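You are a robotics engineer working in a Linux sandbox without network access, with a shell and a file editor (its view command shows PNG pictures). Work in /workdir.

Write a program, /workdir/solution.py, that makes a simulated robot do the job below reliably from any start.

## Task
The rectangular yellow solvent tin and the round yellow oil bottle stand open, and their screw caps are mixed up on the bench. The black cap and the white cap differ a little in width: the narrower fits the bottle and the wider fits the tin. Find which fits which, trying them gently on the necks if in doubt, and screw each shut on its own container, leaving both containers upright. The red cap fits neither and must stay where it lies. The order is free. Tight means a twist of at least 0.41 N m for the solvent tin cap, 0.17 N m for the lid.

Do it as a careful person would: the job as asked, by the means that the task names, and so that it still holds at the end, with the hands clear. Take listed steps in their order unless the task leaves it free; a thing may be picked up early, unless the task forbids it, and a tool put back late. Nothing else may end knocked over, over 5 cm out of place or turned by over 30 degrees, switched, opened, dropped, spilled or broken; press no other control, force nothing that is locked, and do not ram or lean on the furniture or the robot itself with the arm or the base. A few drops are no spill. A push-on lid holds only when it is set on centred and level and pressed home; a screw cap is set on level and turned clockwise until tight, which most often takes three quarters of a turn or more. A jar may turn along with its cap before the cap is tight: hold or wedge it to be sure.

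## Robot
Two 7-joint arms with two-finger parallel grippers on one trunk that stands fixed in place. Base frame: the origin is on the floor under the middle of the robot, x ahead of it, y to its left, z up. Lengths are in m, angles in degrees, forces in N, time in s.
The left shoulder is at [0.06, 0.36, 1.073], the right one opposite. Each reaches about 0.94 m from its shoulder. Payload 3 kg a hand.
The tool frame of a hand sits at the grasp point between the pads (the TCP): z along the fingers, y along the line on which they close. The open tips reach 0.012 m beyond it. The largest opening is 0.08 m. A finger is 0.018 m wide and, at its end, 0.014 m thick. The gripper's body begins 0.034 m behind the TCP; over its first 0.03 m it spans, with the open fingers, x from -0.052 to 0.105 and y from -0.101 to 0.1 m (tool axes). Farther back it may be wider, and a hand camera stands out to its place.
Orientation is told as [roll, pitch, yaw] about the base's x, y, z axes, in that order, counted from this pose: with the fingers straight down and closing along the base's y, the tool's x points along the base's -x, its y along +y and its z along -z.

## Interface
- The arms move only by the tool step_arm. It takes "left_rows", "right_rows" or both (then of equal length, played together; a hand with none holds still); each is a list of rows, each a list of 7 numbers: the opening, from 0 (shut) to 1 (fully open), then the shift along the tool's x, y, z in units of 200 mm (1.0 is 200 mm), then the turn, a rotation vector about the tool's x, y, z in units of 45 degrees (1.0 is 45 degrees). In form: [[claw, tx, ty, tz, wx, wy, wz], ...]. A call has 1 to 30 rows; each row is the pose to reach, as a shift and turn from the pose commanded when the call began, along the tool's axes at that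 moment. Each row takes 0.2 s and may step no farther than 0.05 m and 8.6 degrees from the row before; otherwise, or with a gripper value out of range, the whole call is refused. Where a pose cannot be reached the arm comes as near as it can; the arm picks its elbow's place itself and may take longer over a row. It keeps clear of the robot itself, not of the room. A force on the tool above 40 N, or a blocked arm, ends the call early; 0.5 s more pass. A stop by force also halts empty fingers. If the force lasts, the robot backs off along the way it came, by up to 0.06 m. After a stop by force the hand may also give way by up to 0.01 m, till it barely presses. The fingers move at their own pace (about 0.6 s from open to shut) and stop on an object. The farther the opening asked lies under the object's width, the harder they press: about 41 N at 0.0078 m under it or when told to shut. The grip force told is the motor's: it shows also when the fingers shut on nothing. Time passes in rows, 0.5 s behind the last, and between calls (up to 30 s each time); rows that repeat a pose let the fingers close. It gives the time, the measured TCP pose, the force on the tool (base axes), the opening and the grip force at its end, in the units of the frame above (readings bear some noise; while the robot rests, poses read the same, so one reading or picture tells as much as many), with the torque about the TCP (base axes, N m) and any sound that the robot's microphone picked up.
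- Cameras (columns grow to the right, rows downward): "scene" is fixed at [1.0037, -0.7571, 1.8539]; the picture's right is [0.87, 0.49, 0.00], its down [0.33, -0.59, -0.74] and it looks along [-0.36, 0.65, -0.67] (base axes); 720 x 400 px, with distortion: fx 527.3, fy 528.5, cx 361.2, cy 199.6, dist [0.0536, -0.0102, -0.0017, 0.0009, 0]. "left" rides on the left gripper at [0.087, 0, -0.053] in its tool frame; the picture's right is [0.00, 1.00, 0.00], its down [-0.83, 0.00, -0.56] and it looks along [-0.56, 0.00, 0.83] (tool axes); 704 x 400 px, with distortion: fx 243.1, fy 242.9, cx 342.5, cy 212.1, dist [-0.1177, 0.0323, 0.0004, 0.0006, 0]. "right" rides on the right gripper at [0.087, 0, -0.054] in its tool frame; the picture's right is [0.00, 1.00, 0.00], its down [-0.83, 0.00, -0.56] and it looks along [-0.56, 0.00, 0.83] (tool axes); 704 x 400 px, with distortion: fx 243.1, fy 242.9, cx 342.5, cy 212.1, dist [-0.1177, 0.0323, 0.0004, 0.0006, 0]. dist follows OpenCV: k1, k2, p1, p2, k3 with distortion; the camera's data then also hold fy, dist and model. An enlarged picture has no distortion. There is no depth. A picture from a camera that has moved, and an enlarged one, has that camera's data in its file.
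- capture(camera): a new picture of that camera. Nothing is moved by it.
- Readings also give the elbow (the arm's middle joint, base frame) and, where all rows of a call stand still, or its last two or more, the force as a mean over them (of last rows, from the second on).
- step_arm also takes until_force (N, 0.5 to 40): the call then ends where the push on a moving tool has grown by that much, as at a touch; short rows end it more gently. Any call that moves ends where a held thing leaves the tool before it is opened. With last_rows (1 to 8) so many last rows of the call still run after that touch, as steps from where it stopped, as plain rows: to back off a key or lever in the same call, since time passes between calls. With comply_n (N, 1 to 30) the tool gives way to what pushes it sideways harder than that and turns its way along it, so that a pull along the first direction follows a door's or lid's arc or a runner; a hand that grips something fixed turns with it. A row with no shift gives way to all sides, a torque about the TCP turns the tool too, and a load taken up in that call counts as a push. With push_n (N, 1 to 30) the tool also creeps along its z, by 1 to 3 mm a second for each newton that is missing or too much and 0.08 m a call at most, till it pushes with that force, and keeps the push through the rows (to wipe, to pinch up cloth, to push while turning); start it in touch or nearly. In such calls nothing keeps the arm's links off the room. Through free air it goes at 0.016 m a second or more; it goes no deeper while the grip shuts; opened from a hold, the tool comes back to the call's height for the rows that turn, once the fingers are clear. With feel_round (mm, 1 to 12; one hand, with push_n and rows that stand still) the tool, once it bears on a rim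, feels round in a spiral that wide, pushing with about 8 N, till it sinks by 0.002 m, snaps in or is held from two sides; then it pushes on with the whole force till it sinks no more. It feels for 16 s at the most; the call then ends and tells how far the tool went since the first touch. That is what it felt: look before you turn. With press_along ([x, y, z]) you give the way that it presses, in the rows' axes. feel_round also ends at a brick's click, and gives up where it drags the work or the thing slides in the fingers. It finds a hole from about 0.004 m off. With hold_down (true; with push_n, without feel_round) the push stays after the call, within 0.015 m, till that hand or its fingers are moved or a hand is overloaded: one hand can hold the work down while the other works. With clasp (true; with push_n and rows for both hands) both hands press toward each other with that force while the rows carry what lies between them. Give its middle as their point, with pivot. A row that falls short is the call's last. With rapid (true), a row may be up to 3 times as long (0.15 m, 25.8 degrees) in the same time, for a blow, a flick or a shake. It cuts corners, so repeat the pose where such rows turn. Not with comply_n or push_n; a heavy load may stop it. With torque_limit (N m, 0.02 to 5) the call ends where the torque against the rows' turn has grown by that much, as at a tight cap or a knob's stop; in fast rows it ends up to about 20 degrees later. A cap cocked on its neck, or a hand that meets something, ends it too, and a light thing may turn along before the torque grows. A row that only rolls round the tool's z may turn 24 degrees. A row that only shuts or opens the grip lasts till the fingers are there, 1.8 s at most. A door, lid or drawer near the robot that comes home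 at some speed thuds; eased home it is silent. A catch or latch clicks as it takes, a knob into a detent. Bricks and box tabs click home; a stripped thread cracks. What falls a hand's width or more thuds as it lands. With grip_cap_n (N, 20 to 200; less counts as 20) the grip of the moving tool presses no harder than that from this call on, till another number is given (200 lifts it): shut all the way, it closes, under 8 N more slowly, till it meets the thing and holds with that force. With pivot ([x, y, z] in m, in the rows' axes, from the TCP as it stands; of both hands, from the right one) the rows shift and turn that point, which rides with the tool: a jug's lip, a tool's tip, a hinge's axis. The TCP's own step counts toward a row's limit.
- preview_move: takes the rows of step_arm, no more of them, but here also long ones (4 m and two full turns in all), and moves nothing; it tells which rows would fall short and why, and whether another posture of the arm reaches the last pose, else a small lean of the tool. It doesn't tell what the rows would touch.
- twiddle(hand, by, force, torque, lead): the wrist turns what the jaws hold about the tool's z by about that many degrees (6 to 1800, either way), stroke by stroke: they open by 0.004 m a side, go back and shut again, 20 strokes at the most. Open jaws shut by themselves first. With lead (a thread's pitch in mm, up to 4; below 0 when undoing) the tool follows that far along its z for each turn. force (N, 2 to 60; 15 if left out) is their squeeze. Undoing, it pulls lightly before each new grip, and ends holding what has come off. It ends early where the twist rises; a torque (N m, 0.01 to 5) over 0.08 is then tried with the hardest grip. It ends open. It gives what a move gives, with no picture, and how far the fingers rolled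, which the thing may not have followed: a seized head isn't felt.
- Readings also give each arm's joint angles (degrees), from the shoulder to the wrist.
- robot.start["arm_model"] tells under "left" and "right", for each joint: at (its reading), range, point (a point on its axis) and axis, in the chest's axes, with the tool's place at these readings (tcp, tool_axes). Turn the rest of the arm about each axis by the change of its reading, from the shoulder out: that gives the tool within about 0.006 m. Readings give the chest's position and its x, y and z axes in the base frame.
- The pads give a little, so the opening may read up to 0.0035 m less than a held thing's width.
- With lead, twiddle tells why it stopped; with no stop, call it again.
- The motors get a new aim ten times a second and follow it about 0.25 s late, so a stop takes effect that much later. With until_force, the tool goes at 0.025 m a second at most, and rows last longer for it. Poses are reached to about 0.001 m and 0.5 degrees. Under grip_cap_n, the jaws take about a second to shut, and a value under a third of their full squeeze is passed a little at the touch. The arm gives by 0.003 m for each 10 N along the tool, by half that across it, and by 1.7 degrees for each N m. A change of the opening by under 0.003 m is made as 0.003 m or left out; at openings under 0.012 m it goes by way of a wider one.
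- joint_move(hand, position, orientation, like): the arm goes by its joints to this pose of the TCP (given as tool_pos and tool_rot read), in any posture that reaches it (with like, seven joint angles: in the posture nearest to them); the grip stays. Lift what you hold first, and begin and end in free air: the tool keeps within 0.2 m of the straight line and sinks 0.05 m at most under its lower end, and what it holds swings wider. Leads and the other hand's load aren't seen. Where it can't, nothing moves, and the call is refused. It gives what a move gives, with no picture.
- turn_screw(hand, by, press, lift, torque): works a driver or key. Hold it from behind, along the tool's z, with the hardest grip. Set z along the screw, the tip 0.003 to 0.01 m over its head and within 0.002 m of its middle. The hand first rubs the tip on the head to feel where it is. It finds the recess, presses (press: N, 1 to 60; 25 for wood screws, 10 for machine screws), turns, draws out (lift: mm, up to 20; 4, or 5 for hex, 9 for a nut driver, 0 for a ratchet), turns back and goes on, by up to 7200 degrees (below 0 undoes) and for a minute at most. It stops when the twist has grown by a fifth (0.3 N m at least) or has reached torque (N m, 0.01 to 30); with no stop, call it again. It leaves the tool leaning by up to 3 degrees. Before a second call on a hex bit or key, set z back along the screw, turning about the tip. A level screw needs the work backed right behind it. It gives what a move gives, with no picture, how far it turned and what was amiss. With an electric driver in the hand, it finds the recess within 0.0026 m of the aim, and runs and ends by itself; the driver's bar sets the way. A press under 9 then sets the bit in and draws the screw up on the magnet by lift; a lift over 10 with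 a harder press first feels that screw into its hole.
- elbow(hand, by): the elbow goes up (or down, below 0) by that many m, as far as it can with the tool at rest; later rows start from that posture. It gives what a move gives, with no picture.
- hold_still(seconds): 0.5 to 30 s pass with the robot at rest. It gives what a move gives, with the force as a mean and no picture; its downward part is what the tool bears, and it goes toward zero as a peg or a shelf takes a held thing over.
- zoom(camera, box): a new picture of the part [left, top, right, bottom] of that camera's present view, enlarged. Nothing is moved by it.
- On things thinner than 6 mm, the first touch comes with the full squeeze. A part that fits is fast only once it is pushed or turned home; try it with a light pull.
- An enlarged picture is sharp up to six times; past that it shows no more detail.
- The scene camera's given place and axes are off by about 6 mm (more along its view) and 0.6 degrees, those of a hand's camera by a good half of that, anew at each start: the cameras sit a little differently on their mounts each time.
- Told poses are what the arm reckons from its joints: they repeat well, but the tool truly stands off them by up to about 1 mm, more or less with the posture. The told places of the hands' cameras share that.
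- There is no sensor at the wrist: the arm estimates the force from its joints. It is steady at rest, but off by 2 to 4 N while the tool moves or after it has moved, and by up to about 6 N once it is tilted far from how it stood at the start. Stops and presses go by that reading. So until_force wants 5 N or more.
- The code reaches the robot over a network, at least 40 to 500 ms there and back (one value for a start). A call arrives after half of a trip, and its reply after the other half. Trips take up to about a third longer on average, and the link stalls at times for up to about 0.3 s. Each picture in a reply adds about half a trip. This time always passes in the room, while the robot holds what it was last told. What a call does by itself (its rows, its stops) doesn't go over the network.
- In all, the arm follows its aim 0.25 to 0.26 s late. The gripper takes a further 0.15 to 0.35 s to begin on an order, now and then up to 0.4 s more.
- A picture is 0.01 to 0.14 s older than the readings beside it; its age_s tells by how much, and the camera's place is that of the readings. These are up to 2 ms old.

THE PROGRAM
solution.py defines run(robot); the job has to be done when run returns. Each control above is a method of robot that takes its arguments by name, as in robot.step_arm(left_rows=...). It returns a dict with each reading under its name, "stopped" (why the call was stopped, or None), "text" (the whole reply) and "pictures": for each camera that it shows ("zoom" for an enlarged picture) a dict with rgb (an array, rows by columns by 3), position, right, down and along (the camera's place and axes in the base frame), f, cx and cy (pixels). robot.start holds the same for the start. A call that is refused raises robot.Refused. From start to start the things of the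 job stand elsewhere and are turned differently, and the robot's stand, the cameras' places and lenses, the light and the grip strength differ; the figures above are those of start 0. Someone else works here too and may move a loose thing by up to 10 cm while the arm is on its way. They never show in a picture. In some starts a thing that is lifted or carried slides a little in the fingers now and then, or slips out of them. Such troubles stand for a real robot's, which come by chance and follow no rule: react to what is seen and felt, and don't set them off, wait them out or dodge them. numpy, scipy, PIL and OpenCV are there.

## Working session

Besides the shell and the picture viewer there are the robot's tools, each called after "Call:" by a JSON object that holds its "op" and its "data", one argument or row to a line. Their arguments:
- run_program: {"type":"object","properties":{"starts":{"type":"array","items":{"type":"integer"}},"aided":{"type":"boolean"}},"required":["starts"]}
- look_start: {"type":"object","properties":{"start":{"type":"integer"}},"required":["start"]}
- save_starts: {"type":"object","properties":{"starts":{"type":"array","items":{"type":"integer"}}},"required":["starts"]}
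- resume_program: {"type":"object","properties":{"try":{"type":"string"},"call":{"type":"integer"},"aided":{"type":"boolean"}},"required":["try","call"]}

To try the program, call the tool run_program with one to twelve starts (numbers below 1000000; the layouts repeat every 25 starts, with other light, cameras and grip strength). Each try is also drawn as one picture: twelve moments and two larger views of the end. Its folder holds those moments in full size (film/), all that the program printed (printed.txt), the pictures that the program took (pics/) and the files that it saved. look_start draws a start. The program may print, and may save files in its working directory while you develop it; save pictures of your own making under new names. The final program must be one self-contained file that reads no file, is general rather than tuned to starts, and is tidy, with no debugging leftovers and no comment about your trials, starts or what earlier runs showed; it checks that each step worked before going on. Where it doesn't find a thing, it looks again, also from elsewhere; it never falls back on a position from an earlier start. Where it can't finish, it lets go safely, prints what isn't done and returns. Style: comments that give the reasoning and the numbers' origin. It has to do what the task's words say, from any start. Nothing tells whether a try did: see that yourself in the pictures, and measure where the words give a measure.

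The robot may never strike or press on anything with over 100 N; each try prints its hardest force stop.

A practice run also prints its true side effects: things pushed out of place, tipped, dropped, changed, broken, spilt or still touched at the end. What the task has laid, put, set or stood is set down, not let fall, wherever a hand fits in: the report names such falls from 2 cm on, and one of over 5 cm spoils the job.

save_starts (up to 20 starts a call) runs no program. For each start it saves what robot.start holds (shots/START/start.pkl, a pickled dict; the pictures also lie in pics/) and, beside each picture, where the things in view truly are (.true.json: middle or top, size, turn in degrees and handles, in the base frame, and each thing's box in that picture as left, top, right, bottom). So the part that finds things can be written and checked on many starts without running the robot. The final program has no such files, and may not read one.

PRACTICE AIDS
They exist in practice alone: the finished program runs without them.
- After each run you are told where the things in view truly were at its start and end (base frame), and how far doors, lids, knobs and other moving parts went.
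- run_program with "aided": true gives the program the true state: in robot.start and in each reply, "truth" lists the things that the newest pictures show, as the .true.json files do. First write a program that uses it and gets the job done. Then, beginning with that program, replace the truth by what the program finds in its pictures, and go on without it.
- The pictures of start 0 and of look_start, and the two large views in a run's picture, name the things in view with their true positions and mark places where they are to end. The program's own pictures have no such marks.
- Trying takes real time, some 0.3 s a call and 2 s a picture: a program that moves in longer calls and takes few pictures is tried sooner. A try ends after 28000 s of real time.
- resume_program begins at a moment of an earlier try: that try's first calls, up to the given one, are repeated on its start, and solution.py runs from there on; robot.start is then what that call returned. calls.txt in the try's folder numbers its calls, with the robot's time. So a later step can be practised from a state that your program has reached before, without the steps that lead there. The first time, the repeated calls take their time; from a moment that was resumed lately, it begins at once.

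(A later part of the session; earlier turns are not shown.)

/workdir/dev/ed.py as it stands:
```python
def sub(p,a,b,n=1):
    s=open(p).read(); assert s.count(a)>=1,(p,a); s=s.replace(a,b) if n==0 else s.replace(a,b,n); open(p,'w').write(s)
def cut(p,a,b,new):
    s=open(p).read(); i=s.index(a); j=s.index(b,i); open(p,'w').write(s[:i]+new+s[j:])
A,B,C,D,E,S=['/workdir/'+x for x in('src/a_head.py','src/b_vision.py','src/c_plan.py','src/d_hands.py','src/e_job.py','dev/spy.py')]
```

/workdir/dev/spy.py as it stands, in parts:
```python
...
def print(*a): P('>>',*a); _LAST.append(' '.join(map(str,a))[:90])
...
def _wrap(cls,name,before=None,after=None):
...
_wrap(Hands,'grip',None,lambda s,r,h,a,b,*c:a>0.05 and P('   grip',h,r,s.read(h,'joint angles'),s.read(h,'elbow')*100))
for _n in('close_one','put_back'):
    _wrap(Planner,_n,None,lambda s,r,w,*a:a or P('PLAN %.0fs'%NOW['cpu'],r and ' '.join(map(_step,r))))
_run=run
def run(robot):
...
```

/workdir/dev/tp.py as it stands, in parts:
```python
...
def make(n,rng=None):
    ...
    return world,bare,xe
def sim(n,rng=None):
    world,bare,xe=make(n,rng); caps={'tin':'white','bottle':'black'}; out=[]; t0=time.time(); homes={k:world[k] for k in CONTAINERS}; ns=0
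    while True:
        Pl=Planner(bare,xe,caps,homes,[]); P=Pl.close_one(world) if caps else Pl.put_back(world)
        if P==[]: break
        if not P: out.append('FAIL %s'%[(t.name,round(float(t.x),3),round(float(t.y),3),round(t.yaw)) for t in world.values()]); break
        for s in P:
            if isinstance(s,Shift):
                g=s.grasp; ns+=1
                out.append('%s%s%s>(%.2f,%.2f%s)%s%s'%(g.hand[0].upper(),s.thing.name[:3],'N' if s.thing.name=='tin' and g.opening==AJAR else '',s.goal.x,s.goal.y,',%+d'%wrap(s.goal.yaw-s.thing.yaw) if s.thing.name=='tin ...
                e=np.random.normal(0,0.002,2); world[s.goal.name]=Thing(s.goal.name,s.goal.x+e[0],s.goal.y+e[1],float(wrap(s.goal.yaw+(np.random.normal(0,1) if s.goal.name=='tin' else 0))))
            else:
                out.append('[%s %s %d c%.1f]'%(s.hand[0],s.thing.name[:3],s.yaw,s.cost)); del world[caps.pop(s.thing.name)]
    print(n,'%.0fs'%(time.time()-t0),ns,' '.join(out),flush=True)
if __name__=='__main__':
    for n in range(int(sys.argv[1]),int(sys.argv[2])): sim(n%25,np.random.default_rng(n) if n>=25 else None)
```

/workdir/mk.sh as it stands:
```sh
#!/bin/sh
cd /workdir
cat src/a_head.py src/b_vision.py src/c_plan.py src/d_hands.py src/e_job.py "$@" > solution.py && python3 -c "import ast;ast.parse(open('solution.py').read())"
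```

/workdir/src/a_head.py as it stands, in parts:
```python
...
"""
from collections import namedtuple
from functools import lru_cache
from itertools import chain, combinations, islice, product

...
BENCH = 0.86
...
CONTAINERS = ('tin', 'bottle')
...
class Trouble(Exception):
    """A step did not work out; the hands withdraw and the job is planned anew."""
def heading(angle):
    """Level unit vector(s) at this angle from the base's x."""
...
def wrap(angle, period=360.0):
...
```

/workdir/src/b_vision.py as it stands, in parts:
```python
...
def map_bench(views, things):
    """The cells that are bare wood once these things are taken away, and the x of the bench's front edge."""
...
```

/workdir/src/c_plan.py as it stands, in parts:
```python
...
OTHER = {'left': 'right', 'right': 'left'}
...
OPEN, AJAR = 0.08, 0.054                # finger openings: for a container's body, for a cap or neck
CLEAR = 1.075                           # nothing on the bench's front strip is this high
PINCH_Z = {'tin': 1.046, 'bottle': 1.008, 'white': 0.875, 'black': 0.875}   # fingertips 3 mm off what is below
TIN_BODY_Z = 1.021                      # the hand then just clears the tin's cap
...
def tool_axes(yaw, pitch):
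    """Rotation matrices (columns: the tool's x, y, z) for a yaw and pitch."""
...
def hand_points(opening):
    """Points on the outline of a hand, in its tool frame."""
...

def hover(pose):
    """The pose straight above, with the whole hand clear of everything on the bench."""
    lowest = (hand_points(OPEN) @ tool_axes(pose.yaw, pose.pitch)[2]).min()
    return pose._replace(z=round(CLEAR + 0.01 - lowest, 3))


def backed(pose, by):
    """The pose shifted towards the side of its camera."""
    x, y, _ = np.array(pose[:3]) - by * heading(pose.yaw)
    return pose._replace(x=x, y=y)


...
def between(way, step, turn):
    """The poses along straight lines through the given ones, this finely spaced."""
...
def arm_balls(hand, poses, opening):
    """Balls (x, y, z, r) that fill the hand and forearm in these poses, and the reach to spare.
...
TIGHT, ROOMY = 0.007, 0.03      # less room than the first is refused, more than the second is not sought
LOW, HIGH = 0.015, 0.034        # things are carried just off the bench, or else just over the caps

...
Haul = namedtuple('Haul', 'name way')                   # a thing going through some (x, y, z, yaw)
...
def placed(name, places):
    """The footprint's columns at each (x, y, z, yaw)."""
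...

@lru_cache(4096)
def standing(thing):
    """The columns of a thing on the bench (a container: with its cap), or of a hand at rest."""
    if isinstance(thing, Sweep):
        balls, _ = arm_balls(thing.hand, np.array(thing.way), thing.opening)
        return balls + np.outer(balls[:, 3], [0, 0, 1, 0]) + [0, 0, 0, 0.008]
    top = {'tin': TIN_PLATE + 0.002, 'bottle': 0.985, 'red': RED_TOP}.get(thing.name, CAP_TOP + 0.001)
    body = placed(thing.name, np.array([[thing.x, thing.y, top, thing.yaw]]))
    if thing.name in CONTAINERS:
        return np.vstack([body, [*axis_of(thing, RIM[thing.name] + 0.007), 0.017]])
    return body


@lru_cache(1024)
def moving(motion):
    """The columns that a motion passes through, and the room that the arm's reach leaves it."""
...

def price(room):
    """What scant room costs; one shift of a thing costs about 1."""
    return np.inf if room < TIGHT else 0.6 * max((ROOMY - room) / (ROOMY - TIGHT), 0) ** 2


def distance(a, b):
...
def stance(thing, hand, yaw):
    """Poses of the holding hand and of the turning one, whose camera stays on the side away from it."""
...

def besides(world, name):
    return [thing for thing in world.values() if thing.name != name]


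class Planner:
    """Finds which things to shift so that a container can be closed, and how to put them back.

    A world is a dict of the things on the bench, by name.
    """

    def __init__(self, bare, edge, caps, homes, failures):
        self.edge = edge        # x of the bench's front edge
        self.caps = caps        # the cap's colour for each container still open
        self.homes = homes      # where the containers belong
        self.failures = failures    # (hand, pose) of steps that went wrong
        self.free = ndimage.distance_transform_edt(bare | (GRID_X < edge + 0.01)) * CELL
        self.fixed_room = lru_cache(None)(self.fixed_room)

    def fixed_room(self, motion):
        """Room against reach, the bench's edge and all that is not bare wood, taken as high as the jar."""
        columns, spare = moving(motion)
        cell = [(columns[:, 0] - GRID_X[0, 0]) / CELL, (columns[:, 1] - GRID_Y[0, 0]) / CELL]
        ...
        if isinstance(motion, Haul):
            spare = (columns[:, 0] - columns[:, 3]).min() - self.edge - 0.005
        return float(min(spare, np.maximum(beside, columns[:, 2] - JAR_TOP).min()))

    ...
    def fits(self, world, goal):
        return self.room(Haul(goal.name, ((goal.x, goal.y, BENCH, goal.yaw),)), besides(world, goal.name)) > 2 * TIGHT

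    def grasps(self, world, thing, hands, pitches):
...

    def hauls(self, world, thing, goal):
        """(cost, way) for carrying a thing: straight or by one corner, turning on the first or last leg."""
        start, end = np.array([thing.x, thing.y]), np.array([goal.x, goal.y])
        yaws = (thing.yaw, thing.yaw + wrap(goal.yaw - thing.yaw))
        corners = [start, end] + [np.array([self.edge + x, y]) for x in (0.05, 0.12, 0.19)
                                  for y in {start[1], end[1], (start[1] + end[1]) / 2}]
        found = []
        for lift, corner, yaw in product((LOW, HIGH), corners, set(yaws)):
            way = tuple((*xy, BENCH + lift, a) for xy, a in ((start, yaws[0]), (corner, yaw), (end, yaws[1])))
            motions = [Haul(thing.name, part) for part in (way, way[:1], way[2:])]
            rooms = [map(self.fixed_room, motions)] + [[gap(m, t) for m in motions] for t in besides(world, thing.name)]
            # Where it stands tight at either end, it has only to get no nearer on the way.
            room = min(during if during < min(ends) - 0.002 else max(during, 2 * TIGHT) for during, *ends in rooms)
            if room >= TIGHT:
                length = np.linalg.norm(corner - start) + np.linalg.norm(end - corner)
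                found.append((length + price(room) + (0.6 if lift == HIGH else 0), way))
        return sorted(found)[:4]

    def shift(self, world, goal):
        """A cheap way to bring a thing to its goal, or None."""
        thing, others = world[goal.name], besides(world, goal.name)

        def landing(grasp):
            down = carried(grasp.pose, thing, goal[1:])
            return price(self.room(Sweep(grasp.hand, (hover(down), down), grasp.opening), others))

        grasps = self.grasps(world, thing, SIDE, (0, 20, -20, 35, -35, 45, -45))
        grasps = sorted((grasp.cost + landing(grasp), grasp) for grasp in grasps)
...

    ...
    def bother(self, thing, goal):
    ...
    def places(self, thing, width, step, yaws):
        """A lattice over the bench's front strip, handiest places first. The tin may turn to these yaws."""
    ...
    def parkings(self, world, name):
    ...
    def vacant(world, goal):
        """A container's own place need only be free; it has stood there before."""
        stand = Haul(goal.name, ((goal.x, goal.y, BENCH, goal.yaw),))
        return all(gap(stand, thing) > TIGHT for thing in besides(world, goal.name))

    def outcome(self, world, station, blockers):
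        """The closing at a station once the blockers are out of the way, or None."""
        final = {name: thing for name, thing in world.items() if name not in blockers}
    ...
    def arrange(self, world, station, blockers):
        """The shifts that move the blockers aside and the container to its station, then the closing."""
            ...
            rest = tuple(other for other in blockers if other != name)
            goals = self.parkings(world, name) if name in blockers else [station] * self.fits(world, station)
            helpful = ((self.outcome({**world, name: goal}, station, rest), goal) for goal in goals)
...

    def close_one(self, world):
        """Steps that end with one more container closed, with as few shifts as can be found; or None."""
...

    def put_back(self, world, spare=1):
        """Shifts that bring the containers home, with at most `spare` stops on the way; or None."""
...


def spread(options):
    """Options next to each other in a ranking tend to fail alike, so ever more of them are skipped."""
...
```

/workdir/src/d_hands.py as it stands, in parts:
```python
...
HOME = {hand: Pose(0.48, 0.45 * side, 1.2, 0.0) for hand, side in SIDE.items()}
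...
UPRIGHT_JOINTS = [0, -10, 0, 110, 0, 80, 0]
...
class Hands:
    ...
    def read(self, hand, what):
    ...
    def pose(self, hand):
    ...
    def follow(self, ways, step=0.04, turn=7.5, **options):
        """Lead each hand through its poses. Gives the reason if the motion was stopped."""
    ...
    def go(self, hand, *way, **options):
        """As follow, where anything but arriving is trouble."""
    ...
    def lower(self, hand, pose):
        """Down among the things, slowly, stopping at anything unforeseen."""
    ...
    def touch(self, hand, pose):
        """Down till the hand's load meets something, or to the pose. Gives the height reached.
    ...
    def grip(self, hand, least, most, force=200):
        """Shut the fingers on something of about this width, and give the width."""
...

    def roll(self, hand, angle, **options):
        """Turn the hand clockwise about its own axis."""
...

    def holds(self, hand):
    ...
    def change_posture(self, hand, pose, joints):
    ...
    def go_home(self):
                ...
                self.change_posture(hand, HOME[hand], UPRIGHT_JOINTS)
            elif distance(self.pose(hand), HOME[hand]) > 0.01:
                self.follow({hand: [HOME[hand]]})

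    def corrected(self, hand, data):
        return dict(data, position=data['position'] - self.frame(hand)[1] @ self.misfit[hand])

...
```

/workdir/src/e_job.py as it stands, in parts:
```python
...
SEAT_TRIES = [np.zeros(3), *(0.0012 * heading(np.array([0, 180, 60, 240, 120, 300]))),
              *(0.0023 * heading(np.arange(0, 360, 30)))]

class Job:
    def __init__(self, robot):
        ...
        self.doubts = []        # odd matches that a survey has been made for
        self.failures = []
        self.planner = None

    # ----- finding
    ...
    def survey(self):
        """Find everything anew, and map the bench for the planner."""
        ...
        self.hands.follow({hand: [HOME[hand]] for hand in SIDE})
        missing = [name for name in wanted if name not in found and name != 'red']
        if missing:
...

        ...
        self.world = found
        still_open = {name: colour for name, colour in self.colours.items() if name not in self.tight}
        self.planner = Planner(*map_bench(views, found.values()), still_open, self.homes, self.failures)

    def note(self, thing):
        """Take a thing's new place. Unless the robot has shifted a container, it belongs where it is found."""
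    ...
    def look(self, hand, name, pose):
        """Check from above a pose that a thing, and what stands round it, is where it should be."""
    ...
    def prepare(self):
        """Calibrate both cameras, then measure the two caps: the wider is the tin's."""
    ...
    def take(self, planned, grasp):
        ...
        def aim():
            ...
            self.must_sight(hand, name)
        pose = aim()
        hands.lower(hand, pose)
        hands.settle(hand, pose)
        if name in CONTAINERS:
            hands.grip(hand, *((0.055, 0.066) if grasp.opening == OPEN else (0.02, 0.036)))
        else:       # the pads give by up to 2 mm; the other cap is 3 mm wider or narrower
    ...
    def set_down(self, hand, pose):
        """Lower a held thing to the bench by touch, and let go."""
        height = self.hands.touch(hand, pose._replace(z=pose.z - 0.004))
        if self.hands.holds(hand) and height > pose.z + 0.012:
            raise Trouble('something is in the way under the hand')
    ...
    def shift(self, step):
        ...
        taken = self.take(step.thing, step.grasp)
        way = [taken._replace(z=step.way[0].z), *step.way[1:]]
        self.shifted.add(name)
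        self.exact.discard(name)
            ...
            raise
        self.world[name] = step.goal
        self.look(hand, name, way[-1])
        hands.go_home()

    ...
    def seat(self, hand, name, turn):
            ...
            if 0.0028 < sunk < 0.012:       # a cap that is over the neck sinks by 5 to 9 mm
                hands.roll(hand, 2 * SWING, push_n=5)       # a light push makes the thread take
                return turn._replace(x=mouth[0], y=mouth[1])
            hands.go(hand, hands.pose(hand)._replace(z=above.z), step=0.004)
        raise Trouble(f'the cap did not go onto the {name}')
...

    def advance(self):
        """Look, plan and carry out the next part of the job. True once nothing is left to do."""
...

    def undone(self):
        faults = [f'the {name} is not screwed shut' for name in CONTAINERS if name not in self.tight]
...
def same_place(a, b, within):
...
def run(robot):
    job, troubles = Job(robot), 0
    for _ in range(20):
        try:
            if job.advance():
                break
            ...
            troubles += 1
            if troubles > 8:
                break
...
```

```bash
cd /workdir; cat > /tmp/e.py <<'EOF'
exec(open('/workdir/dev/ed.py').read())
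sub(A,"from collections import namedtuple\n","import time\nfrom collections import namedtuple\n")
sub(C,"PINCH_Z = {'tin': 1.046, 'bottle': 1.008, 'white': 0.875, 'black': 0.875}   # fingertips 3 mm off what is below",
"PINCH_Z = {'tin': 1.046, 'bottle': 1.007, 'white': 0.875, 'black': 0.875}   # fingertips 2 to 3 mm off what is below")
cut(C,"def hover(pose):","def backed",'''@lru_cache(4096)
def clear_height(pitch):
    return round(CLEAR + 0.01 - float((hand_points(OPEN) @ tool_axes(0.0, pitch)[2]).min()), 3)


def hover(pose):
    """The pose straight above, with the whole hand clear of everything on the bench."""
    return pose._replace(z=clear_height(pose.pitch))


''')
sub(C,"LOW, HIGH = 0.015, 0.034        # things are carried just off the bench, or else just over the caps",
"""# Things are carried just off the bench, so that one that slips cannot fall far. Only where there is no
# way round do they go over the caps, with room to slide down the whole depth of the grip.
LOW, HIGH = 0.015, 0.042
PATIENCE = 150                  # s of computing after which the best plan so far is taken""")
cut(C,"@lru_cache(1024)\ndef moving","def price",'''@lru_cache(2048)
def moving(motion):
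    """The columns that a motion passes through, and the room that the arm's reach leaves it."""
    if isinstance(motion, Haul):
        return placed(motion.name, between(motion.way, 0.015, 10)), ROOMY
    balls, spare = arm_balls(motion.hand, between(motion.way, 0.03, 12), motion.opening)
    balls[:, 2] -= balls[:, 3]
    return balls[balls[:, 2] < 1.2], 3 * spare if balls[:, 2].min() > BENCH + 0.001 else -1.0


@lru_cache(1 << 19)
def gap(motion, obstacle):
    a, b = moving(motion)[0], standing(obstacle)
    a = a[a[:, 2] < b[:, 2].max() + ROOMY, None]
    beside = np.hypot(a[..., 0] - b[:, 0], a[..., 1] - b[:, 1]) - a[..., 3] - b[:, 3]
    return float(np.maximum(beside, a[..., 2] - b[:, 2]).min(initial=ROOMY))


''')
sub(C,'''def besides(world, name):
    return [thing for thing in world.values() if thing.name != name]
''','''def besides(world, name):
    return [thing for thing in world.values() if thing.name != name]


def total(steps):
    return sum(step.cost for step in steps)


def spread(options):
    """Options next to each other in a ranking tend to fail alike, so ever more of them are skipped."""
    return [options[i * i] for i in range(20) if i * i < len(options)]
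''')
sub(C,'''        self.caps = caps        # the cap's colour for each container still open
''','''        self.caps = caps        # the cap's colour for each container
''')
sub(C,"        self.fixed_room = lru_cache(None)(self.fixed_room)\n","        self.fixed_room = lru_cache(None)(self.fixed_room)\n        self.deadline = time.process_time() + PATIENCE\n")
cut(C,"    def hauls(","    def shift(",'''    def hauls(self, world, thing, goal):
        """(cost, way) for carrying a thing: straight, or along a lane of the bench, turning on any one leg."""
        start, end = (thing.x, thing.y), (goal.x, goal.y)
        first, last = thing.yaw, thing.yaw + wrap(goal.yaw - thing.yaw)
        lanes = [round(self.edge + x, 3) for x in (0.03, 0.06, 0.12, 0.16, 0.19, 0.22)]
        corners = {(start, end)} | {((x, a), (x, b)) for x in lanes
                                    for a, b in combinations_with_replacement((thing.y, goal.y), 2)}
        ends = [Haul(thing.name, ((*xy, BENCH + LOW, yaw),)) for xy, yaw in ((start, first), (end, last))]
        measures = [self.fixed_room] + [partial(gap, obstacle=other) for other in besides(world, thing.name)]
        found = []
        for lift, (a, b), yaws in product((LOW, HIGH), corners, {(first, first), (first, last), (last, last)}):
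            way = tuple((*xy, BENCH + lift, yaw) for xy, yaw in zip((start, a, b, end), (first, *yaws, last)))
            room = ROOMY
            for measure in measures:
                # Where it stands tight at either end, it has only to get no nearer on the way.
                during = measure(Haul(thing.name, way))
                room = min(room, during if during < min(map(measure, ends)) - 0.002 else max(during, 2 * TIGHT))
                if room < TIGHT:
                    break
            else:
                length = np.linalg.norm(np.diff([start, a, b, end], axis=0), axis=1).sum()
                found.append((length + price(room) + (2.0 if lift == HIGH else 0), way))
        found.sort()
        return [haul for lift in (LOW, HIGH) for haul in spread([h for h in found if h[1][0][2] == BENCH + lift])[:3]]

''')
sub(A,"from functools import lru_cache\n","from functools import lru_cache, partial\n")
sub(A,"combinations, islice","combinations, combinations_with_replacement, islice")
sub(C,"            spare = (columns[:, 0] - columns[:, 3]).min() - self.edge - 0.005\n","            spare = columns[:, 0].min() - self.edge - 0.012     # it would still stand if it slipped there\n")
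sub(C,'''        return self.room(Haul(goal.name, ((goal.x, goal.y, BENCH, goal.yaw),)), besides(world, goal.name)) > 2 * TIGHT
''','''        stand = Haul(goal.name, ((goal.x, goal.y, BENCH, goal.yaw),))
        columns, _ = moving(stand)
        return min(self.room(stand, besides(world, goal.name)),
                   (columns[:, 0] - columns[:, 3]).min() - self.edge) > 2 * TIGHT
''')
cut(C,"    def close_one(","    def put_back(",'''    def openings(self, world, names, shifts):
        """Some plans that close one of these containers after this many shifts, cheapest first."""
        options = []
        for name in names:
            thing = world[name]
            movable = [other for other in world if other not in (name, 'red')]
            stations = self.places(thing, 0.25, 0.02, (60, 75, 90, 105, 120)) if shifts else []
            own = []
            for station, blockers in chain(product([thing], combinations(movable, shifts)),
                                           product(stations, combinations(movable, max(shifts - 1, 0)))):
                closing = self.outcome(world, station, blockers)
                if closing:
                    own.append((closing.cost + self.bother(thing, station), station, blockers))
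            plans = (self.arrange(world, station, blockers) for _, station, blockers in spread(sorted(own)))
            options += islice(filter(None, plans), 3)
        return sorted(options, key=total)

    def after(self, world, steps):
        """The world once these steps are done."""
        world = dict(world)
        for step in steps:
            if isinstance(step, Shift):
                world[step.goal.name] = step.goal
            else:
                world.pop(self.caps[step.thing.name], None)
        return world

    def plan(self, world, names):
        """Steps that close these containers and put both back, and how much of that they leave undone."""
        if not names:
            steps = self.put_back(world)
            return steps or [], int(steps is None)
        best, whole = ([], len(names) + 1), 0
        for shifts in range(5):
            for steps in self.openings(world, names, shifts):
                rest, undone = self.plan(self.after(world, steps), [n for n in names if n != steps[-1].thing.name])
                best = min(best, (steps + rest, undone), key=lambda plan: (plan[1], total(plan[0])))
                whole += not undone
                if whole > len(names) or time.process_time() > self.deadline:
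                    return best
            if whole and all(step.cost < 3.5 for step in best[0]):
                break
        return best

''')
s=open(C).read(); i=s.rindex("def spread(options)"); open(C,'w').write(s[:i])
T='/workdir/dev/tp.py'
cut(T,"def sim(","if __name__",'''def step(s):
    if isinstance(s,Shift):
        g=s.grasp
        return '%s%s%s>(%.2f,%.2f%s)%s%s'%(g.hand[0].upper(),s.thing.name[:3],'N' if s.thing.name=='tin' and g.opening==AJAR else '',s.goal.x,s.goal.y,',%+d'%wrap(s.goal.yaw-s.thing.yaw) if s.thing.name=='tin' else '','p%d'%g.pose.pitch if g.pose.pitch else '','H' if s.way[0].z-g.pose.z>0.02 else '')
    return '[%s %s %d c%.1f]'%(s.hand[0],s.thing.name[:3],s.yaw,s.cost)
def sim(n,rng=None):
    world,bare,xe=make(n%25,rng); caps={'tin':'white','bottle':'black'}; t0=time.time(); homes={k:world[k] for k in CONTAINERS}
    P,u=Planner(bare,xe,caps,homes,[]).plan(world,list(CONTAINERS))
    print(n,'%.0fs'%(time.time()-t0),'%.1f'%total(P),'FAIL%d %s'%(u,[(t.name,round(float(t.x),3),round(float(t.y),3),round(t.yaw)) for t in world.values()]) if u else '',' '.join(map(step,P)),flush=True)
''')
sub(T,"sim(n%25,np","sim(n,np")
EOF
python3 /tmp/e.py; tail -22 src/c_plan.py; (python3 dev/tp.py 0 13 > /tmp/tp0.txt 2>&1 &) ; timeout 560 python3 dev/tp.py 13 25 > /tmp/tp1.txt 2>&1; cat /tmp/tp0.txt /tmp/tp1.txt | cut -c1-260
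```

```text
            if whole and all(step.cost < 3.5 for step in best[0]):
                break
        return best

    def put_back(self, world, spare=1):
        """Shifts that bring the containers home, with at most `spare` stops on the way; or None."""
        away = [name for name in CONTAINERS if astray(world[name], self.homes[name])]
        if not away:
            return []
        direct = [home._replace(x=home.x + dx, y=home.y + dy) for dx, dy in ((0, 0), (-0.02, 0), (0, 0.02), (0, -0.02))
                  for home in map(self.homes.get, away)]
        direct = [(goal, spare) for goal in direct
                  if self.fits(world, goal) or goal == self.homes[goal.name] and self.vacant(world, goal)]
        stops = ((goal, spare - 1) for name in CONTAINERS if spare for goal in list(self.parkings(world, name))[::5])
        for goal, left in chain(direct, stops):
            shift = self.shift(world, goal)
            steps = shift and self.put_back({**world, goal.name: goal}, left)
            if steps is not None:
                return [shift] + steps
        return None


Traceback (most recent call last):
  File "/workdir/dev/tp.py", line 26, in <module>
    for n in range(int(sys.argv[1]),int(sys.argv[2])): sim(n,np.random.default_rng(n) if n>=25 else None)
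                                                       ~~~^^^^^^^^^^^^^^^^^^^^^^^^^^^^^^^^^^^^^^^^^^^^^^^
  File "/workdir/dev/tp.py", line 23, in sim
    P,u=Planner(bare,xe,caps,homes,[]).plan(world,list(CONTAINERS))
        ~~~~~~~~~~~~~~~~~~~~~~~~~~~~~~~~~~~^^^^^^^^^^^^^^^^^^^^^^^^
  File "<string>", line 763, in plan
  File "<string>", line 743, in openings
  File "<string>", line 742, in <genexpr>
  File "<string>", line 719, in arrange
TypeError: can't multiply sequence by non-int of type 'numpy.bool'
13 9s 5.8  Ltin>(0.59,0.12,+84) [r tin -75 c0.4] Ltin>(0.73,0.10,+0) Rbot>(0.67,-0.07) [l bot 75 c0.0] Ltin>(0.74,0.22,-84)
Traceback (most recent call last):
  File "/workdir/dev/tp.py", line 26, in <module>
    for n in range(int(sys.argv[1]),int(sys.argv[2])): sim(n,np.random.default_rng(n) if n>=25 else None)
                                                       ~~~^^^^^^^^^^^^^^^^^^^^^^^^^^^^^^^^^^^^^^^^^^^^^^^
  File "/workdir/dev/tp.py", line 23, in sim
    P,u=Planner(bare,xe,caps,homes,[]).plan(world,list(CONTAINERS))
        ~~~~~~~~~~~~~~~~~~~~~~~~~~~~~~~~~~~^^^^^^^^^^^^^^^^^^^^^^^^
  File "<string>", line 763, in plan
  File "<string>", line 743, in openings
  File "<string>", line 742, in <genexpr>
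  File "<string>", line 719, in arrange
TypeError: can't multiply sequence by non-int of type 'numpy.bool'
```

```bash
cd /workdir; cat > /tmp/e.py <<'EOF'
exec(open('/workdir/dev/ed.py').read())
sub(C,"goals = self.parkings(world, name) if name in blockers else [station] * self.fits(world, station)","goals = self.parkings(world, name) if name in blockers else filter(partial(self.fits, world), [station])")
sub(C,"if whole and all(step.cost < 3.5 for step in best[0]):","if whole and all(map(is_low, best[0])):")
sub(C,"if whole > len(names) or time.process_time() > self.deadline:","if whole > len(names) and all(map(is_low, best[0])) or whole > 4 or time.process_time() > self.deadline:")
sub(C,"def spread(options):",'''def is_low(step):
    return isinstance(step, Closing) or step.way[0].z - step.grasp.pose.z < HIGH - 0.001


def spread(options):''')
cut(C,"        for goal, left in chain(direct, stops):","        return None\n\n\n",'''        found = []
        for goal, left in chain(direct, stops):
            shift = self.shift(world, goal)
            steps = shift and self.put_back({**world, goal.name: goal}, left)
            if steps is not None:
                found.append([shift] + steps)
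                if all(map(is_low, found[-1])) or len(found) > 8:
                    break
''')
s=open(C).read(); i=s.rindex("        return None\n"); open(C,'w').write(s[:i]+"        return min(found, key=total, default=None)\n\n\n")
EOF
python3 /tmp/e.py;  (python3 dev/tp.py 0 13 > /tmp/tp0.txt 2>&1 &) ; timeout 570 python3 dev/tp.py 13 25 > /tmp/tp1.txt 2>&1; cat /tmp/tp0.txt /tmp/tp1.txt | cut -c1-260
```

```text
0 12s 7.4  Rbot>(0.64,-0.12) [l bot 75 c0.0] Rbot>(0.74,-0.20) Lwhi>(0.62,0.15)p-45 Ltin>(0.70,0.03,-90)p20 [l tin 75 c0.2] Ltin>(0.74,0.04,+90)p20
1 3s 8.2  Ltin>(0.74,-0.05,+38)p20 [r tin -75 c1.4] Rbot>(0.64,-0.12)p20 [l bot 75 c0.5] Ltin>(0.66,0.15,-38)p20 Rbot>(0.81,-0.23)p20
2 16s 7.7  Rbot>(0.64,-0.12)p20 [l bot 75 c0.2] Rbot>(0.81,-0.09)p20 Ltin>(0.76,0.23,+18) Lwhi>(0.66,0.30)p-45 [l tin 75 c0.0] Ltin>(0.71,0.24,-18)
3 9s 7.1  Rbot>(0.64,-0.03) [l bot 60 c0.4] Rtin>(0.66,0.07,+46)p35 [r tin -60 c0.1] Rtin>(0.78,0.06,-46)p35 Rbot>(0.62,-0.19)
4 10s 7.0  Lbot>(0.64,-0.07)p20 [l bot 75 c0.0] LtinN>(0.72,-0.05,-2)p20 [r tin -90 c0.7] LtinN>(0.81,0.09,+2)p20 Lbot>(0.75,-0.02)p20
5 29s 12.8  Rwhi>(0.67,-0.20) LtinN>(0.69,-0.05,+41)p20 [r tin -75 c0.0] RtinN>(0.83,-0.20,-15)p20 Lbot>(0.71,-0.03)p45 [l bot 60 c0.1] Lbot>(0.87,0.02)p45 RtinN>(0.71,-0.10,+0)p20 LtinN>(0.81,0.13,-26)p20
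6 4s 5.1  Ltin>(0.69,-0.00,-90) [r tin -75 c0.0] Rbot>(0.59,-0.17) [l bot 75 c0.0] Ltin>(0.72,0.02,+90) Rbot>(0.76,-0.25)
7 27s 12.8  Rbot>(0.71,-0.03) [l bot 75 c0.0] Lbot>(0.79,-0.00)p20 Lwhi>(0.67,0.15)p-45 Ltin>(0.69,-0.03,-89)H [l tin 75 c0.0] Ltin>(0.77,0.41,+89)H Lbot>(0.72,-0.05)p20
8 8s 6.4  [l bot 75 c0.2] Lwhi>(0.62,0.40)p-45 Lbot>(0.78,0.10)p20 Ltin>(0.64,0.25,+56) [l tin 75 c0.0] Ltin>(0.75,0.47,-56)
9 3s 5.9  [l bot 75 c0.3] Rwhi>(0.66,-0.15)p20 RtinN>(0.72,-0.03,-12)p20 [r tin -90 c1.2] RtinN>(0.78,-0.06,+12)p20
10 22s 10.5  Lbla>(0.67,0.30)p20 Rbot>(0.69,-0.03)p20 [l bot 60 c0.1] Rwhi>(0.71,-0.20) Rbot>(0.83,-0.15)p20 LtinN>(0.75,-0.05,-61)p20 [r tin -90 c0.1] LtinN>(0.69,0.15,+61)p20 Rbot>(0.79,-0.11)p20
11 13s 9.4  Rwhi>(0.62,-0.30)p20 Ltin>(0.66,-0.00,-73) [r tin -75 c0.0] Rtin>(0.78,-0.15,-15) Rbot>(0.64,-0.03) [l bot 60 c0.1] Rbot>(0.71,-0.23) Rtin>(0.66,-0.02,+88)
12 7s 4.6  Ltin>(0.69,-0.00,-71) [r tin -75 c0.1] Rbot>(0.59,-0.17) [l bot 75 c0.0] Ltin>(0.68,0.03,+71) Rbot>(0.76,-0.29)
13 9s 5.8  Ltin>(0.59,0.12,+84) [r tin -75 c0.4] Ltin>(0.73,0.10,+0) Rbot>(0.67,-0.07) [l bot 75 c0.0] Ltin>(0.74,0.22,-84)
14 19s 9.0  Lbot>(0.66,0.07)p20 [l bot 75 c0.0] Rbot>(0.78,-0.10)p20 Lwhi>(0.66,0.30) Ltin>(0.76,0.23,-56) [l tin 75 c0.0] Ltin>(0.78,0.22,+56) Lbot>(0.82,0.04)p35
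15 25s 10.3  Rwhi>(0.70,-0.20)p-20 Ltin>(0.68,0.03,-64)p20 [r tin -75 c0.0] Ltin>(0.78,0.25,+0)p20 Rbot>(0.72,-0.00) [l bot 90 c0.3] Ltin>(0.79,0.10,+64)p20 Rbot>(0.64,-0.35)p20
16 58s 9.3  Rwhi>(0.67,-0.30)p-20 Lbla>(0.67,0.15)p20 Ltin>(0.71,0.03,+30) [r tin -90 c0.5] Ltin>(0.79,0.18,-30) Rbot>(0.69,-0.00)p20 [l bot 75 c0.2] Rbot>(0.81,-0.20)p20
17 14s 6.3  Rwhi>(0.62,0.20)p20 Ltin>(0.76,0.15,-9) [l tin 75 c0.3] Rbot>(0.70,-0.03)p20 [l bot 75 c0.0] Rbot>(0.81,-0.05)p20
18 19s 7.0  Rbot>(0.64,-0.12) [l bot 75 c0.0] Rbot>(0.72,-0.23) Lwhi>(0.66,0.25)p20 Ltin>(0.76,0.17,-87) [l tin 75 c0.0] Ltin>(0.73,0.43,+87)
19 28s 7.4  Rtin>(0.69,-0.00,+31) Rbot>(0.59,-0.15) [l bot 75 c0.0] Rwhi>(0.57,-0.30)p-20 [r tin -90 c0.3] Ltin>(0.59,0.04,-31) Rbot>(0.74,-0.24)
20 36s 9.4  Lwhi>(0.66,-0.05)p20 Ltin>(0.64,0.10,-2)H [r tin -75 c0.0] Lbot>(0.66,-0.10)p-20 [l bot 75 c0.0] Ltin>(0.64,0.33,+2) Lbot>(0.79,0.06)p20
21 14s 7.8  Lwhi>(0.57,0.35)p-45 Ltin>(0.59,0.20,-62) [l tin 75 c0.0] Ltin>(0.69,0.15,+0) Rbot>(0.69,-0.05) [l bot 60 c0.1] Ltin>(0.67,0.38,+62)
22 19s 6.1  Lbla>(0.57,-0.15) [r bot -75 c0.4] Ltin>(0.69,0.07,+16) [r tin -90 c0.5] Ltin>(0.75,0.46,-16)
23 19s 8.8  Rbla>(0.62,-0.25)p-45 LtinN>(0.78,0.10,+38)p20 [r bot -60 c0.3] Rwhi>(0.62,0.15)p-45 Ltin>(0.72,0.07,-15)p20 [l tin 75 c0.0] Rtin>(0.72,-0.02,-23)p20
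24 13s 10.5  Lbot>(0.71,0.12)p20 [l bot 75 c0.5] Rbot>(0.83,-0.05)p35 Ltin>(0.77,0.17,+33) Lwhi>(0.67,0.30)p-45 [l tin 75 c0.0] Ltin>(0.78,0.33,-33) Lbot>(0.81,0.11)p45
```

```bash
cd /workdir; cat > /tmp/e.py <<'EOF'
exec(open('/workdir/dev/ed.py').read())
sub(E,"        self.failures = []\n        self.planner = None\n","""        self.failures = []      # (hand, pose) of steps that went wrong
        self.planner = None
        self.steps = []         # what is left of the plan
        self.expected = {}      # the world for which that was planned
""")
sub(E,"missing = [name for name in wanted if name not in found and name != 'red']","missing = [name for name in wanted if name not in found and (name in CONTAINERS or name != 'red' and not self.colours)]")
cut(E,"        still_open =","    def note(","        self.planner = Planner(*map_bench(views, found.values()), self.colours, self.homes, self.failures)\n\n")
sub(E,"""        \"\"\"Lower a held thing to the bench by touch, and let go.\"\"\"
        height = self.hands.touch(hand, pose._replace(z=pose.z - 0.004))
        if self.hands.holds(hand) and height > pose.z + 0.012:""","""        \"\"\"Lower a held thing to the bench by touch, and let go. It may have slid down the pads by 20 mm.\"\"\"
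        height = self.hands.touch(hand, pose._replace(z=pose.z - 0.004))
        if self.hands.holds(hand) and height > pose.z + 0.022:""")
sub(E,"""        self.world[name] = step.goal
        self.look(hand, name, way[-1])
""","""        self.world[name] = step.goal
        self.exact.add(name)
""")
sub(E,"""        pose = aim()
        hands.lower(hand, pose)
""","""        pose = aim()
        if name == 'bottle' and name in self.capped:    # the cap keeps the fingers off the shoulder for 4 mm more
            pose = pose._replace(z=pose.z - 0.004)
        hands.lower(hand, pose)
""")
sub(E,"way = [taken._replace(z=step.way[0].z), *step.way[1:]]","""way = [taken._replace(z=step.way[0].z), *step.way[1:]]
        way = [pose._replace(z=pose.z + taken.z - step.grasp.pose.z) for pose in way]""")
sub(E,"""              *(0.0023 * heading(np.arange(0, 360, 30)))]""","""              *(0.0023 * heading(np.arange(0, 360, 30))), *(0.0034 * heading(np.arange(0, 360, 20)))]""")
sub(E,"""# a light push makes the thread take
""","""# a light push makes the thread take
                hands.tug(hand)
""")
sub(D,"    def roll(self",'''    def tug(self, hand):
        """The force between the hands with which a held thing resists a pull of 3 mm upwards."""
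        def pull():
            return (self.read(OTHER[hand], 'ft_force')[2] - self.read(hand, 'ft_force')[2]) / 2

        pose, before = self.pose(hand), pull()
        self.follow({hand: [pose._replace(z=pose.z + 0.004)]}, step=0.001)
        force = pull(), before, self.pose(hand).z - pose.z
        self.follow({hand: [pose]}, step=0.002)
        return force

    def roll(self''')
sub(D,"""            elif distance(self.pose(hand), HOME[hand]) > 0.01:
                self.follow({hand: [HOME[hand]]})
""","""            elif distance(self.pose(hand), HOME[hand]) > 0.01:
                self.follow({hand: [HOME[hand]]})
            if abs(self.read(hand, 'joint angles')[0]) > 50:    # the shoulder has wound round in its singular place
                self.change_posture(hand, HOME[hand], UPRIGHT_JOINTS)
""")
cut(E,"    def advance(","    def undone(",'''    def advance(self, only_tidy):
        """Look, plan and carry out the next step. True once nothing is left that can be done."""
        self.survey()
        if not self.colours:
            self.prepare()
            return False
        steps, self.steps = self.steps, []
        if not steps or not all(name in self.expected and same_place(thing, self.expected[name], 0.012)
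                                for name, thing in self.world.items()):
            names = [name for name in CONTAINERS if name not in self.tight and not only_tidy
                     and (name in self.capped or self.colours[name] in self.world)]
            steps, undone = self.planner.plan(self.world, names)
            self.expected = dict(self.world)
            if not steps and undone:
                raise Trouble('found no way to go on')
            if not steps:
                return True
        step = steps[0]
        try:
            (self.shift if isinstance(step, Shift) else self.close)(step)
        except (Trouble, self.hands.robot.Refused):
            self.failures.append(step.grasp[1:3] if isinstance(step, Shift)
                                 else (step.hand, stance(step.thing, step.hand, step.yaw)[1]))
            raise
        self.steps, self.expected = steps[1:], self.planner.after(self.expected, [step])
        return False

''')
sub(E,"for _ in range(20):\n        try:\n            if job.advance():","for _ in range(50):\n        try:\n            if job.advance(only_tidy=troubles > 9):")
sub(E,"if troubles > 8:","if troubles > 12:")
cut(S,"for _n in(","_run=run","""_plan=Planner.plan
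def _p(s,w,n,depth=[0]):
    depth[0]+=1; t0=time.process_time()
    try: r=_plan(s,w,n)
    finally: depth[0]-=1
    if not depth[0]: P('PLAN %.0fs'%(time.process_time()-t0),r[1],' '.join(map(_step,r[0])))
    return r
Planner.plan=_p
_wrap(Hands,'tug',None,lambda s,r,h:P('   tug',r))
""")
EOF
python3 /tmp/e.py; ./mk.sh dev/spy.py; cat > dev/sum.sh <<'EOF'
#!/bin/sh
for f in runs/$1_*/spy.txt; do echo "== $f"; grep -E "PLAN|>> [SNB]|!|screwed|tug|Trace|Error" $f | sed 's/np.float64//g' | cut -c1-${2:-210}; awk '/CLOSE/{t=0} /touch/{t++} /seated/{printf "tries %d; ",t} END{print ""}' $f; done
EOF
chmod +x dev/sum.sh
```

```text
(no output)
```

Call:
{"op": "run_program", "data": {
  "starts": [1,4,5,7,9,10],
  "aided": true
}}

```text
start 1: the program ran to its end; ended at 585 s after 352 calls; force stops 0; side effects: none; picture: runs/021_start1/film.png
truly, at the start (base frame, m): yellow solvent tin middle [0.655, 0.149, 0.951], turned -113.0 degrees; lemon oil bottle middle [0.809, -0.229, 0.934], turned 131.0 degrees; solvent tin cap middle [0.7, -0.16, 0.867], turned -90.0 degrees; small glass jar middle [0.71, -0.4, 0.895], turned -90.0 degrees; lid middle [0.67, 0.04, 0.871], turned -90.0 degrees; lid middle [0.7, 0.26, 0.868], turned -90.0 degrees
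truly, at the end (base frame, m): yellow solvent tin middle [0.654, 0.147, 0.951], turned -113.0 degrees; lemon oil bottle middle [0.798, -0.227, 0.934], turned 120.0 degrees; solvent tin cap middle [0.665, 0.172, 1.041], turned -42.0 degrees; small glass jar middle [0.71, -0.4, 0.895], turned -90.0 degrees; spare pickup middle [0.735, -0.5, 0.868], turned -98.0 degrees; lid middle [0.798, -0.227, 1.003], turned -56.0 degrees
truly, parts that move: soldering station switch turns from -14 (shut) to 14 (open) degrees: -14 at the start, -14 to -14 on the way, -14 at the end
0 troubles; Both containers are shut tight and in their places.

start 4: the program ran to its end; ended at 940 s after 500 calls; force stops 0; side effects: lemon oil tipped; lemon oil was pushed out of place; picture: runs/021_start4/film.png
truly, at the start (base frame, m): yellow solvent tin middle [0.81, 0.087, 0.951], turned -88.0 degrees; lemon oil bottle middle [0.753, -0.023, 0.934], turned -100.0 degrees; solvent tin cap middle [0.7, -0.171, 0.867], turned -90.0 degrees; lid middle [0.7, 0.249, 0.868], turned -90.0 degrees; small glass jar middle [0.71, -0.4, 0.895], turned -90.0 degrees; lid middle [0.67, 0.029, 0.871], turned -90.0 degrees
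truly, at the end (base frame, m): yellow solvent tin middle [0.81, 0.094, 0.951], turned -90.0 degrees; lemon oil bottle middle [0.562, 0.095, 0.031], turned -176.0 degrees; small glass jar middle [0.71, -0.4, 0.895], turned -90.0 degrees; spare pickup middle [0.735, -0.5, 0.868], turned -98.0 degrees
13 troubles; Not done: the tin is not screwed shut; the bottle is not back in its place

start 5: the program ran to its end; ended at 415 s after 239 calls; force stops 0; side effects: none; picture: runs/021_start5/film.png
truly, at the start (base frame, m): yellow solvent tin middle [0.811, 0.15, 0.951], turned 64.0 degrees; lemon oil bottle middle [0.867, 0.023, 0.934], turned 53.0 degrees; solvent tin cap middle [0.75, -0.134, 0.867], turned -90.0 degrees
truly, at the end (base frame, m): yellow solvent tin middle [0.811, 0.15, 0.951], turned 64.0 degrees; lemon oil bottle middle [0.867, 0.023, 0.934], turned 53.0 degrees; small glass jar middle [0.76, -0.45, 0.895], turned -90.0 degrees
12 troubles; Not done: the tin is not screwed shut; the bottle is not screwed shut

start 7: the program ran to its end; ended at 738 s after 402 calls; force stops 0; side effects: none; picture: runs/021_start7/film.png
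truly, at the start (base frame, m): yellow solvent tin middle [0.768, 0.428, 0.951], turned -16.0 degrees; lemon oil bottle middle [0.718, -0.048, 0.934], turned 115.0 degrees; solvent tin cap middle [0.75, -0.13, 0.867], turned -90.0 degrees; lid middle [0.72, 0.07, 0.871], turned -90.0 degrees
truly, at the end (base frame, m): yellow solvent tin middle [0.774, 0.425, 0.951], turned -17.0 degrees; lemon oil bottle middle [0.721, -0.048, 0.934], turned 93.0 degrees; solvent tin cap middle [0.748, 0.433, 1.041], turned 59.0 degrees; small glass jar middle [0.76, -0.4, 0.895], turned -90.0 degrees
truly, parts that move: third tool chest drawer slides from 0 (shut) to 375 (open) mm: 0 at the start, 0 to 0 on the way, 0 at the end
2 troubles; Both containers are shut tight and in their places.

start 9: the program ran to its end; ended at 1160 s after 787 calls; force stops 0; side effects: none; picture: runs/021_start9/film.png
truly, at the start (base frame, m): yellow solvent tin middle [0.777, -0.056, 0.951], turned -78.0 degrees; lemon oil bottle middle [0.633, -0.026, 0.934], turned -62.0 degrees; small glass jar middle [0.71, -0.4, 0.895], turned -90.0 degrees; solvent tin cap middle [0.7, -0.129, 0.867], turned -90.0 degrees; lid middle [0.67, 0.071, 0.871], turned -90.0 degrees
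truly, at the end (base frame, m): yellow solvent tin middle [0.778, -0.054, 0.951], turned -78.0 degrees; lemon oil bottle middle [0.634, -0.026, 0.934], turned -60.0 degrees; small glass jar middle [0.71, -0.4, 0.895], turned -90.0 degrees; spare pickup middle [0.735, -0.5, 0.868], turned -98.0 degrees
truly, parts that move: fourth tool chest drawer slides from 0 (shut) to 375 (open) mm: 0 at the start, 0 to 0 on the way, 0 at the end
4 troubles; Both containers are shut tight and in their places.

start 10: the program ran to its end; ended at 701 s after 386 calls; force stops 0; side effects: none; picture: runs/021_start10/film.png
truly, at the start (base frame, m): yellow solvent tin middle [0.692, 0.152, 0.951], turned 151.0 degrees; lemon oil bottle middle [0.787, -0.112, 0.934], turned 23.0 degrees; solvent tin cap middle [0.713, -0.15, 0.867], turned -90.0 degrees; lid middle [0.713, 0.27, 0.868], turned -90.0 degrees; lid middle [0.683, 0.05, 0.871], turned -90.0 degrees; small glass jar middle [0.76, -0.35, 0.895], turned -90.0 degrees
truly, at the end (base frame, m): yellow solvent tin middle [0.691, 0.152, 0.951], turned 151.0 degrees; lemon oil bottle middle [0.791, -0.1, 0.934], turned 23.0 degrees; solvent tin cap middle [0.715, 0.139, 1.042], turned 95.0 degrees; small glass jar middle [0.76, -0.35, 0.895], turned -90.0 degrees
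truly, parts that move: third tool chest drawer slides from 0 (shut) to 375 (open) mm: 0 at the start, 0 to 0 on the way, 0 at the end; fourth tool chest drawer slides from 0 (shut) to 375 (open) mm: 0 at the start, 0 to 0 on the way, 0 at the end
1 troubles; Both containers are shut tight and in their places.
```

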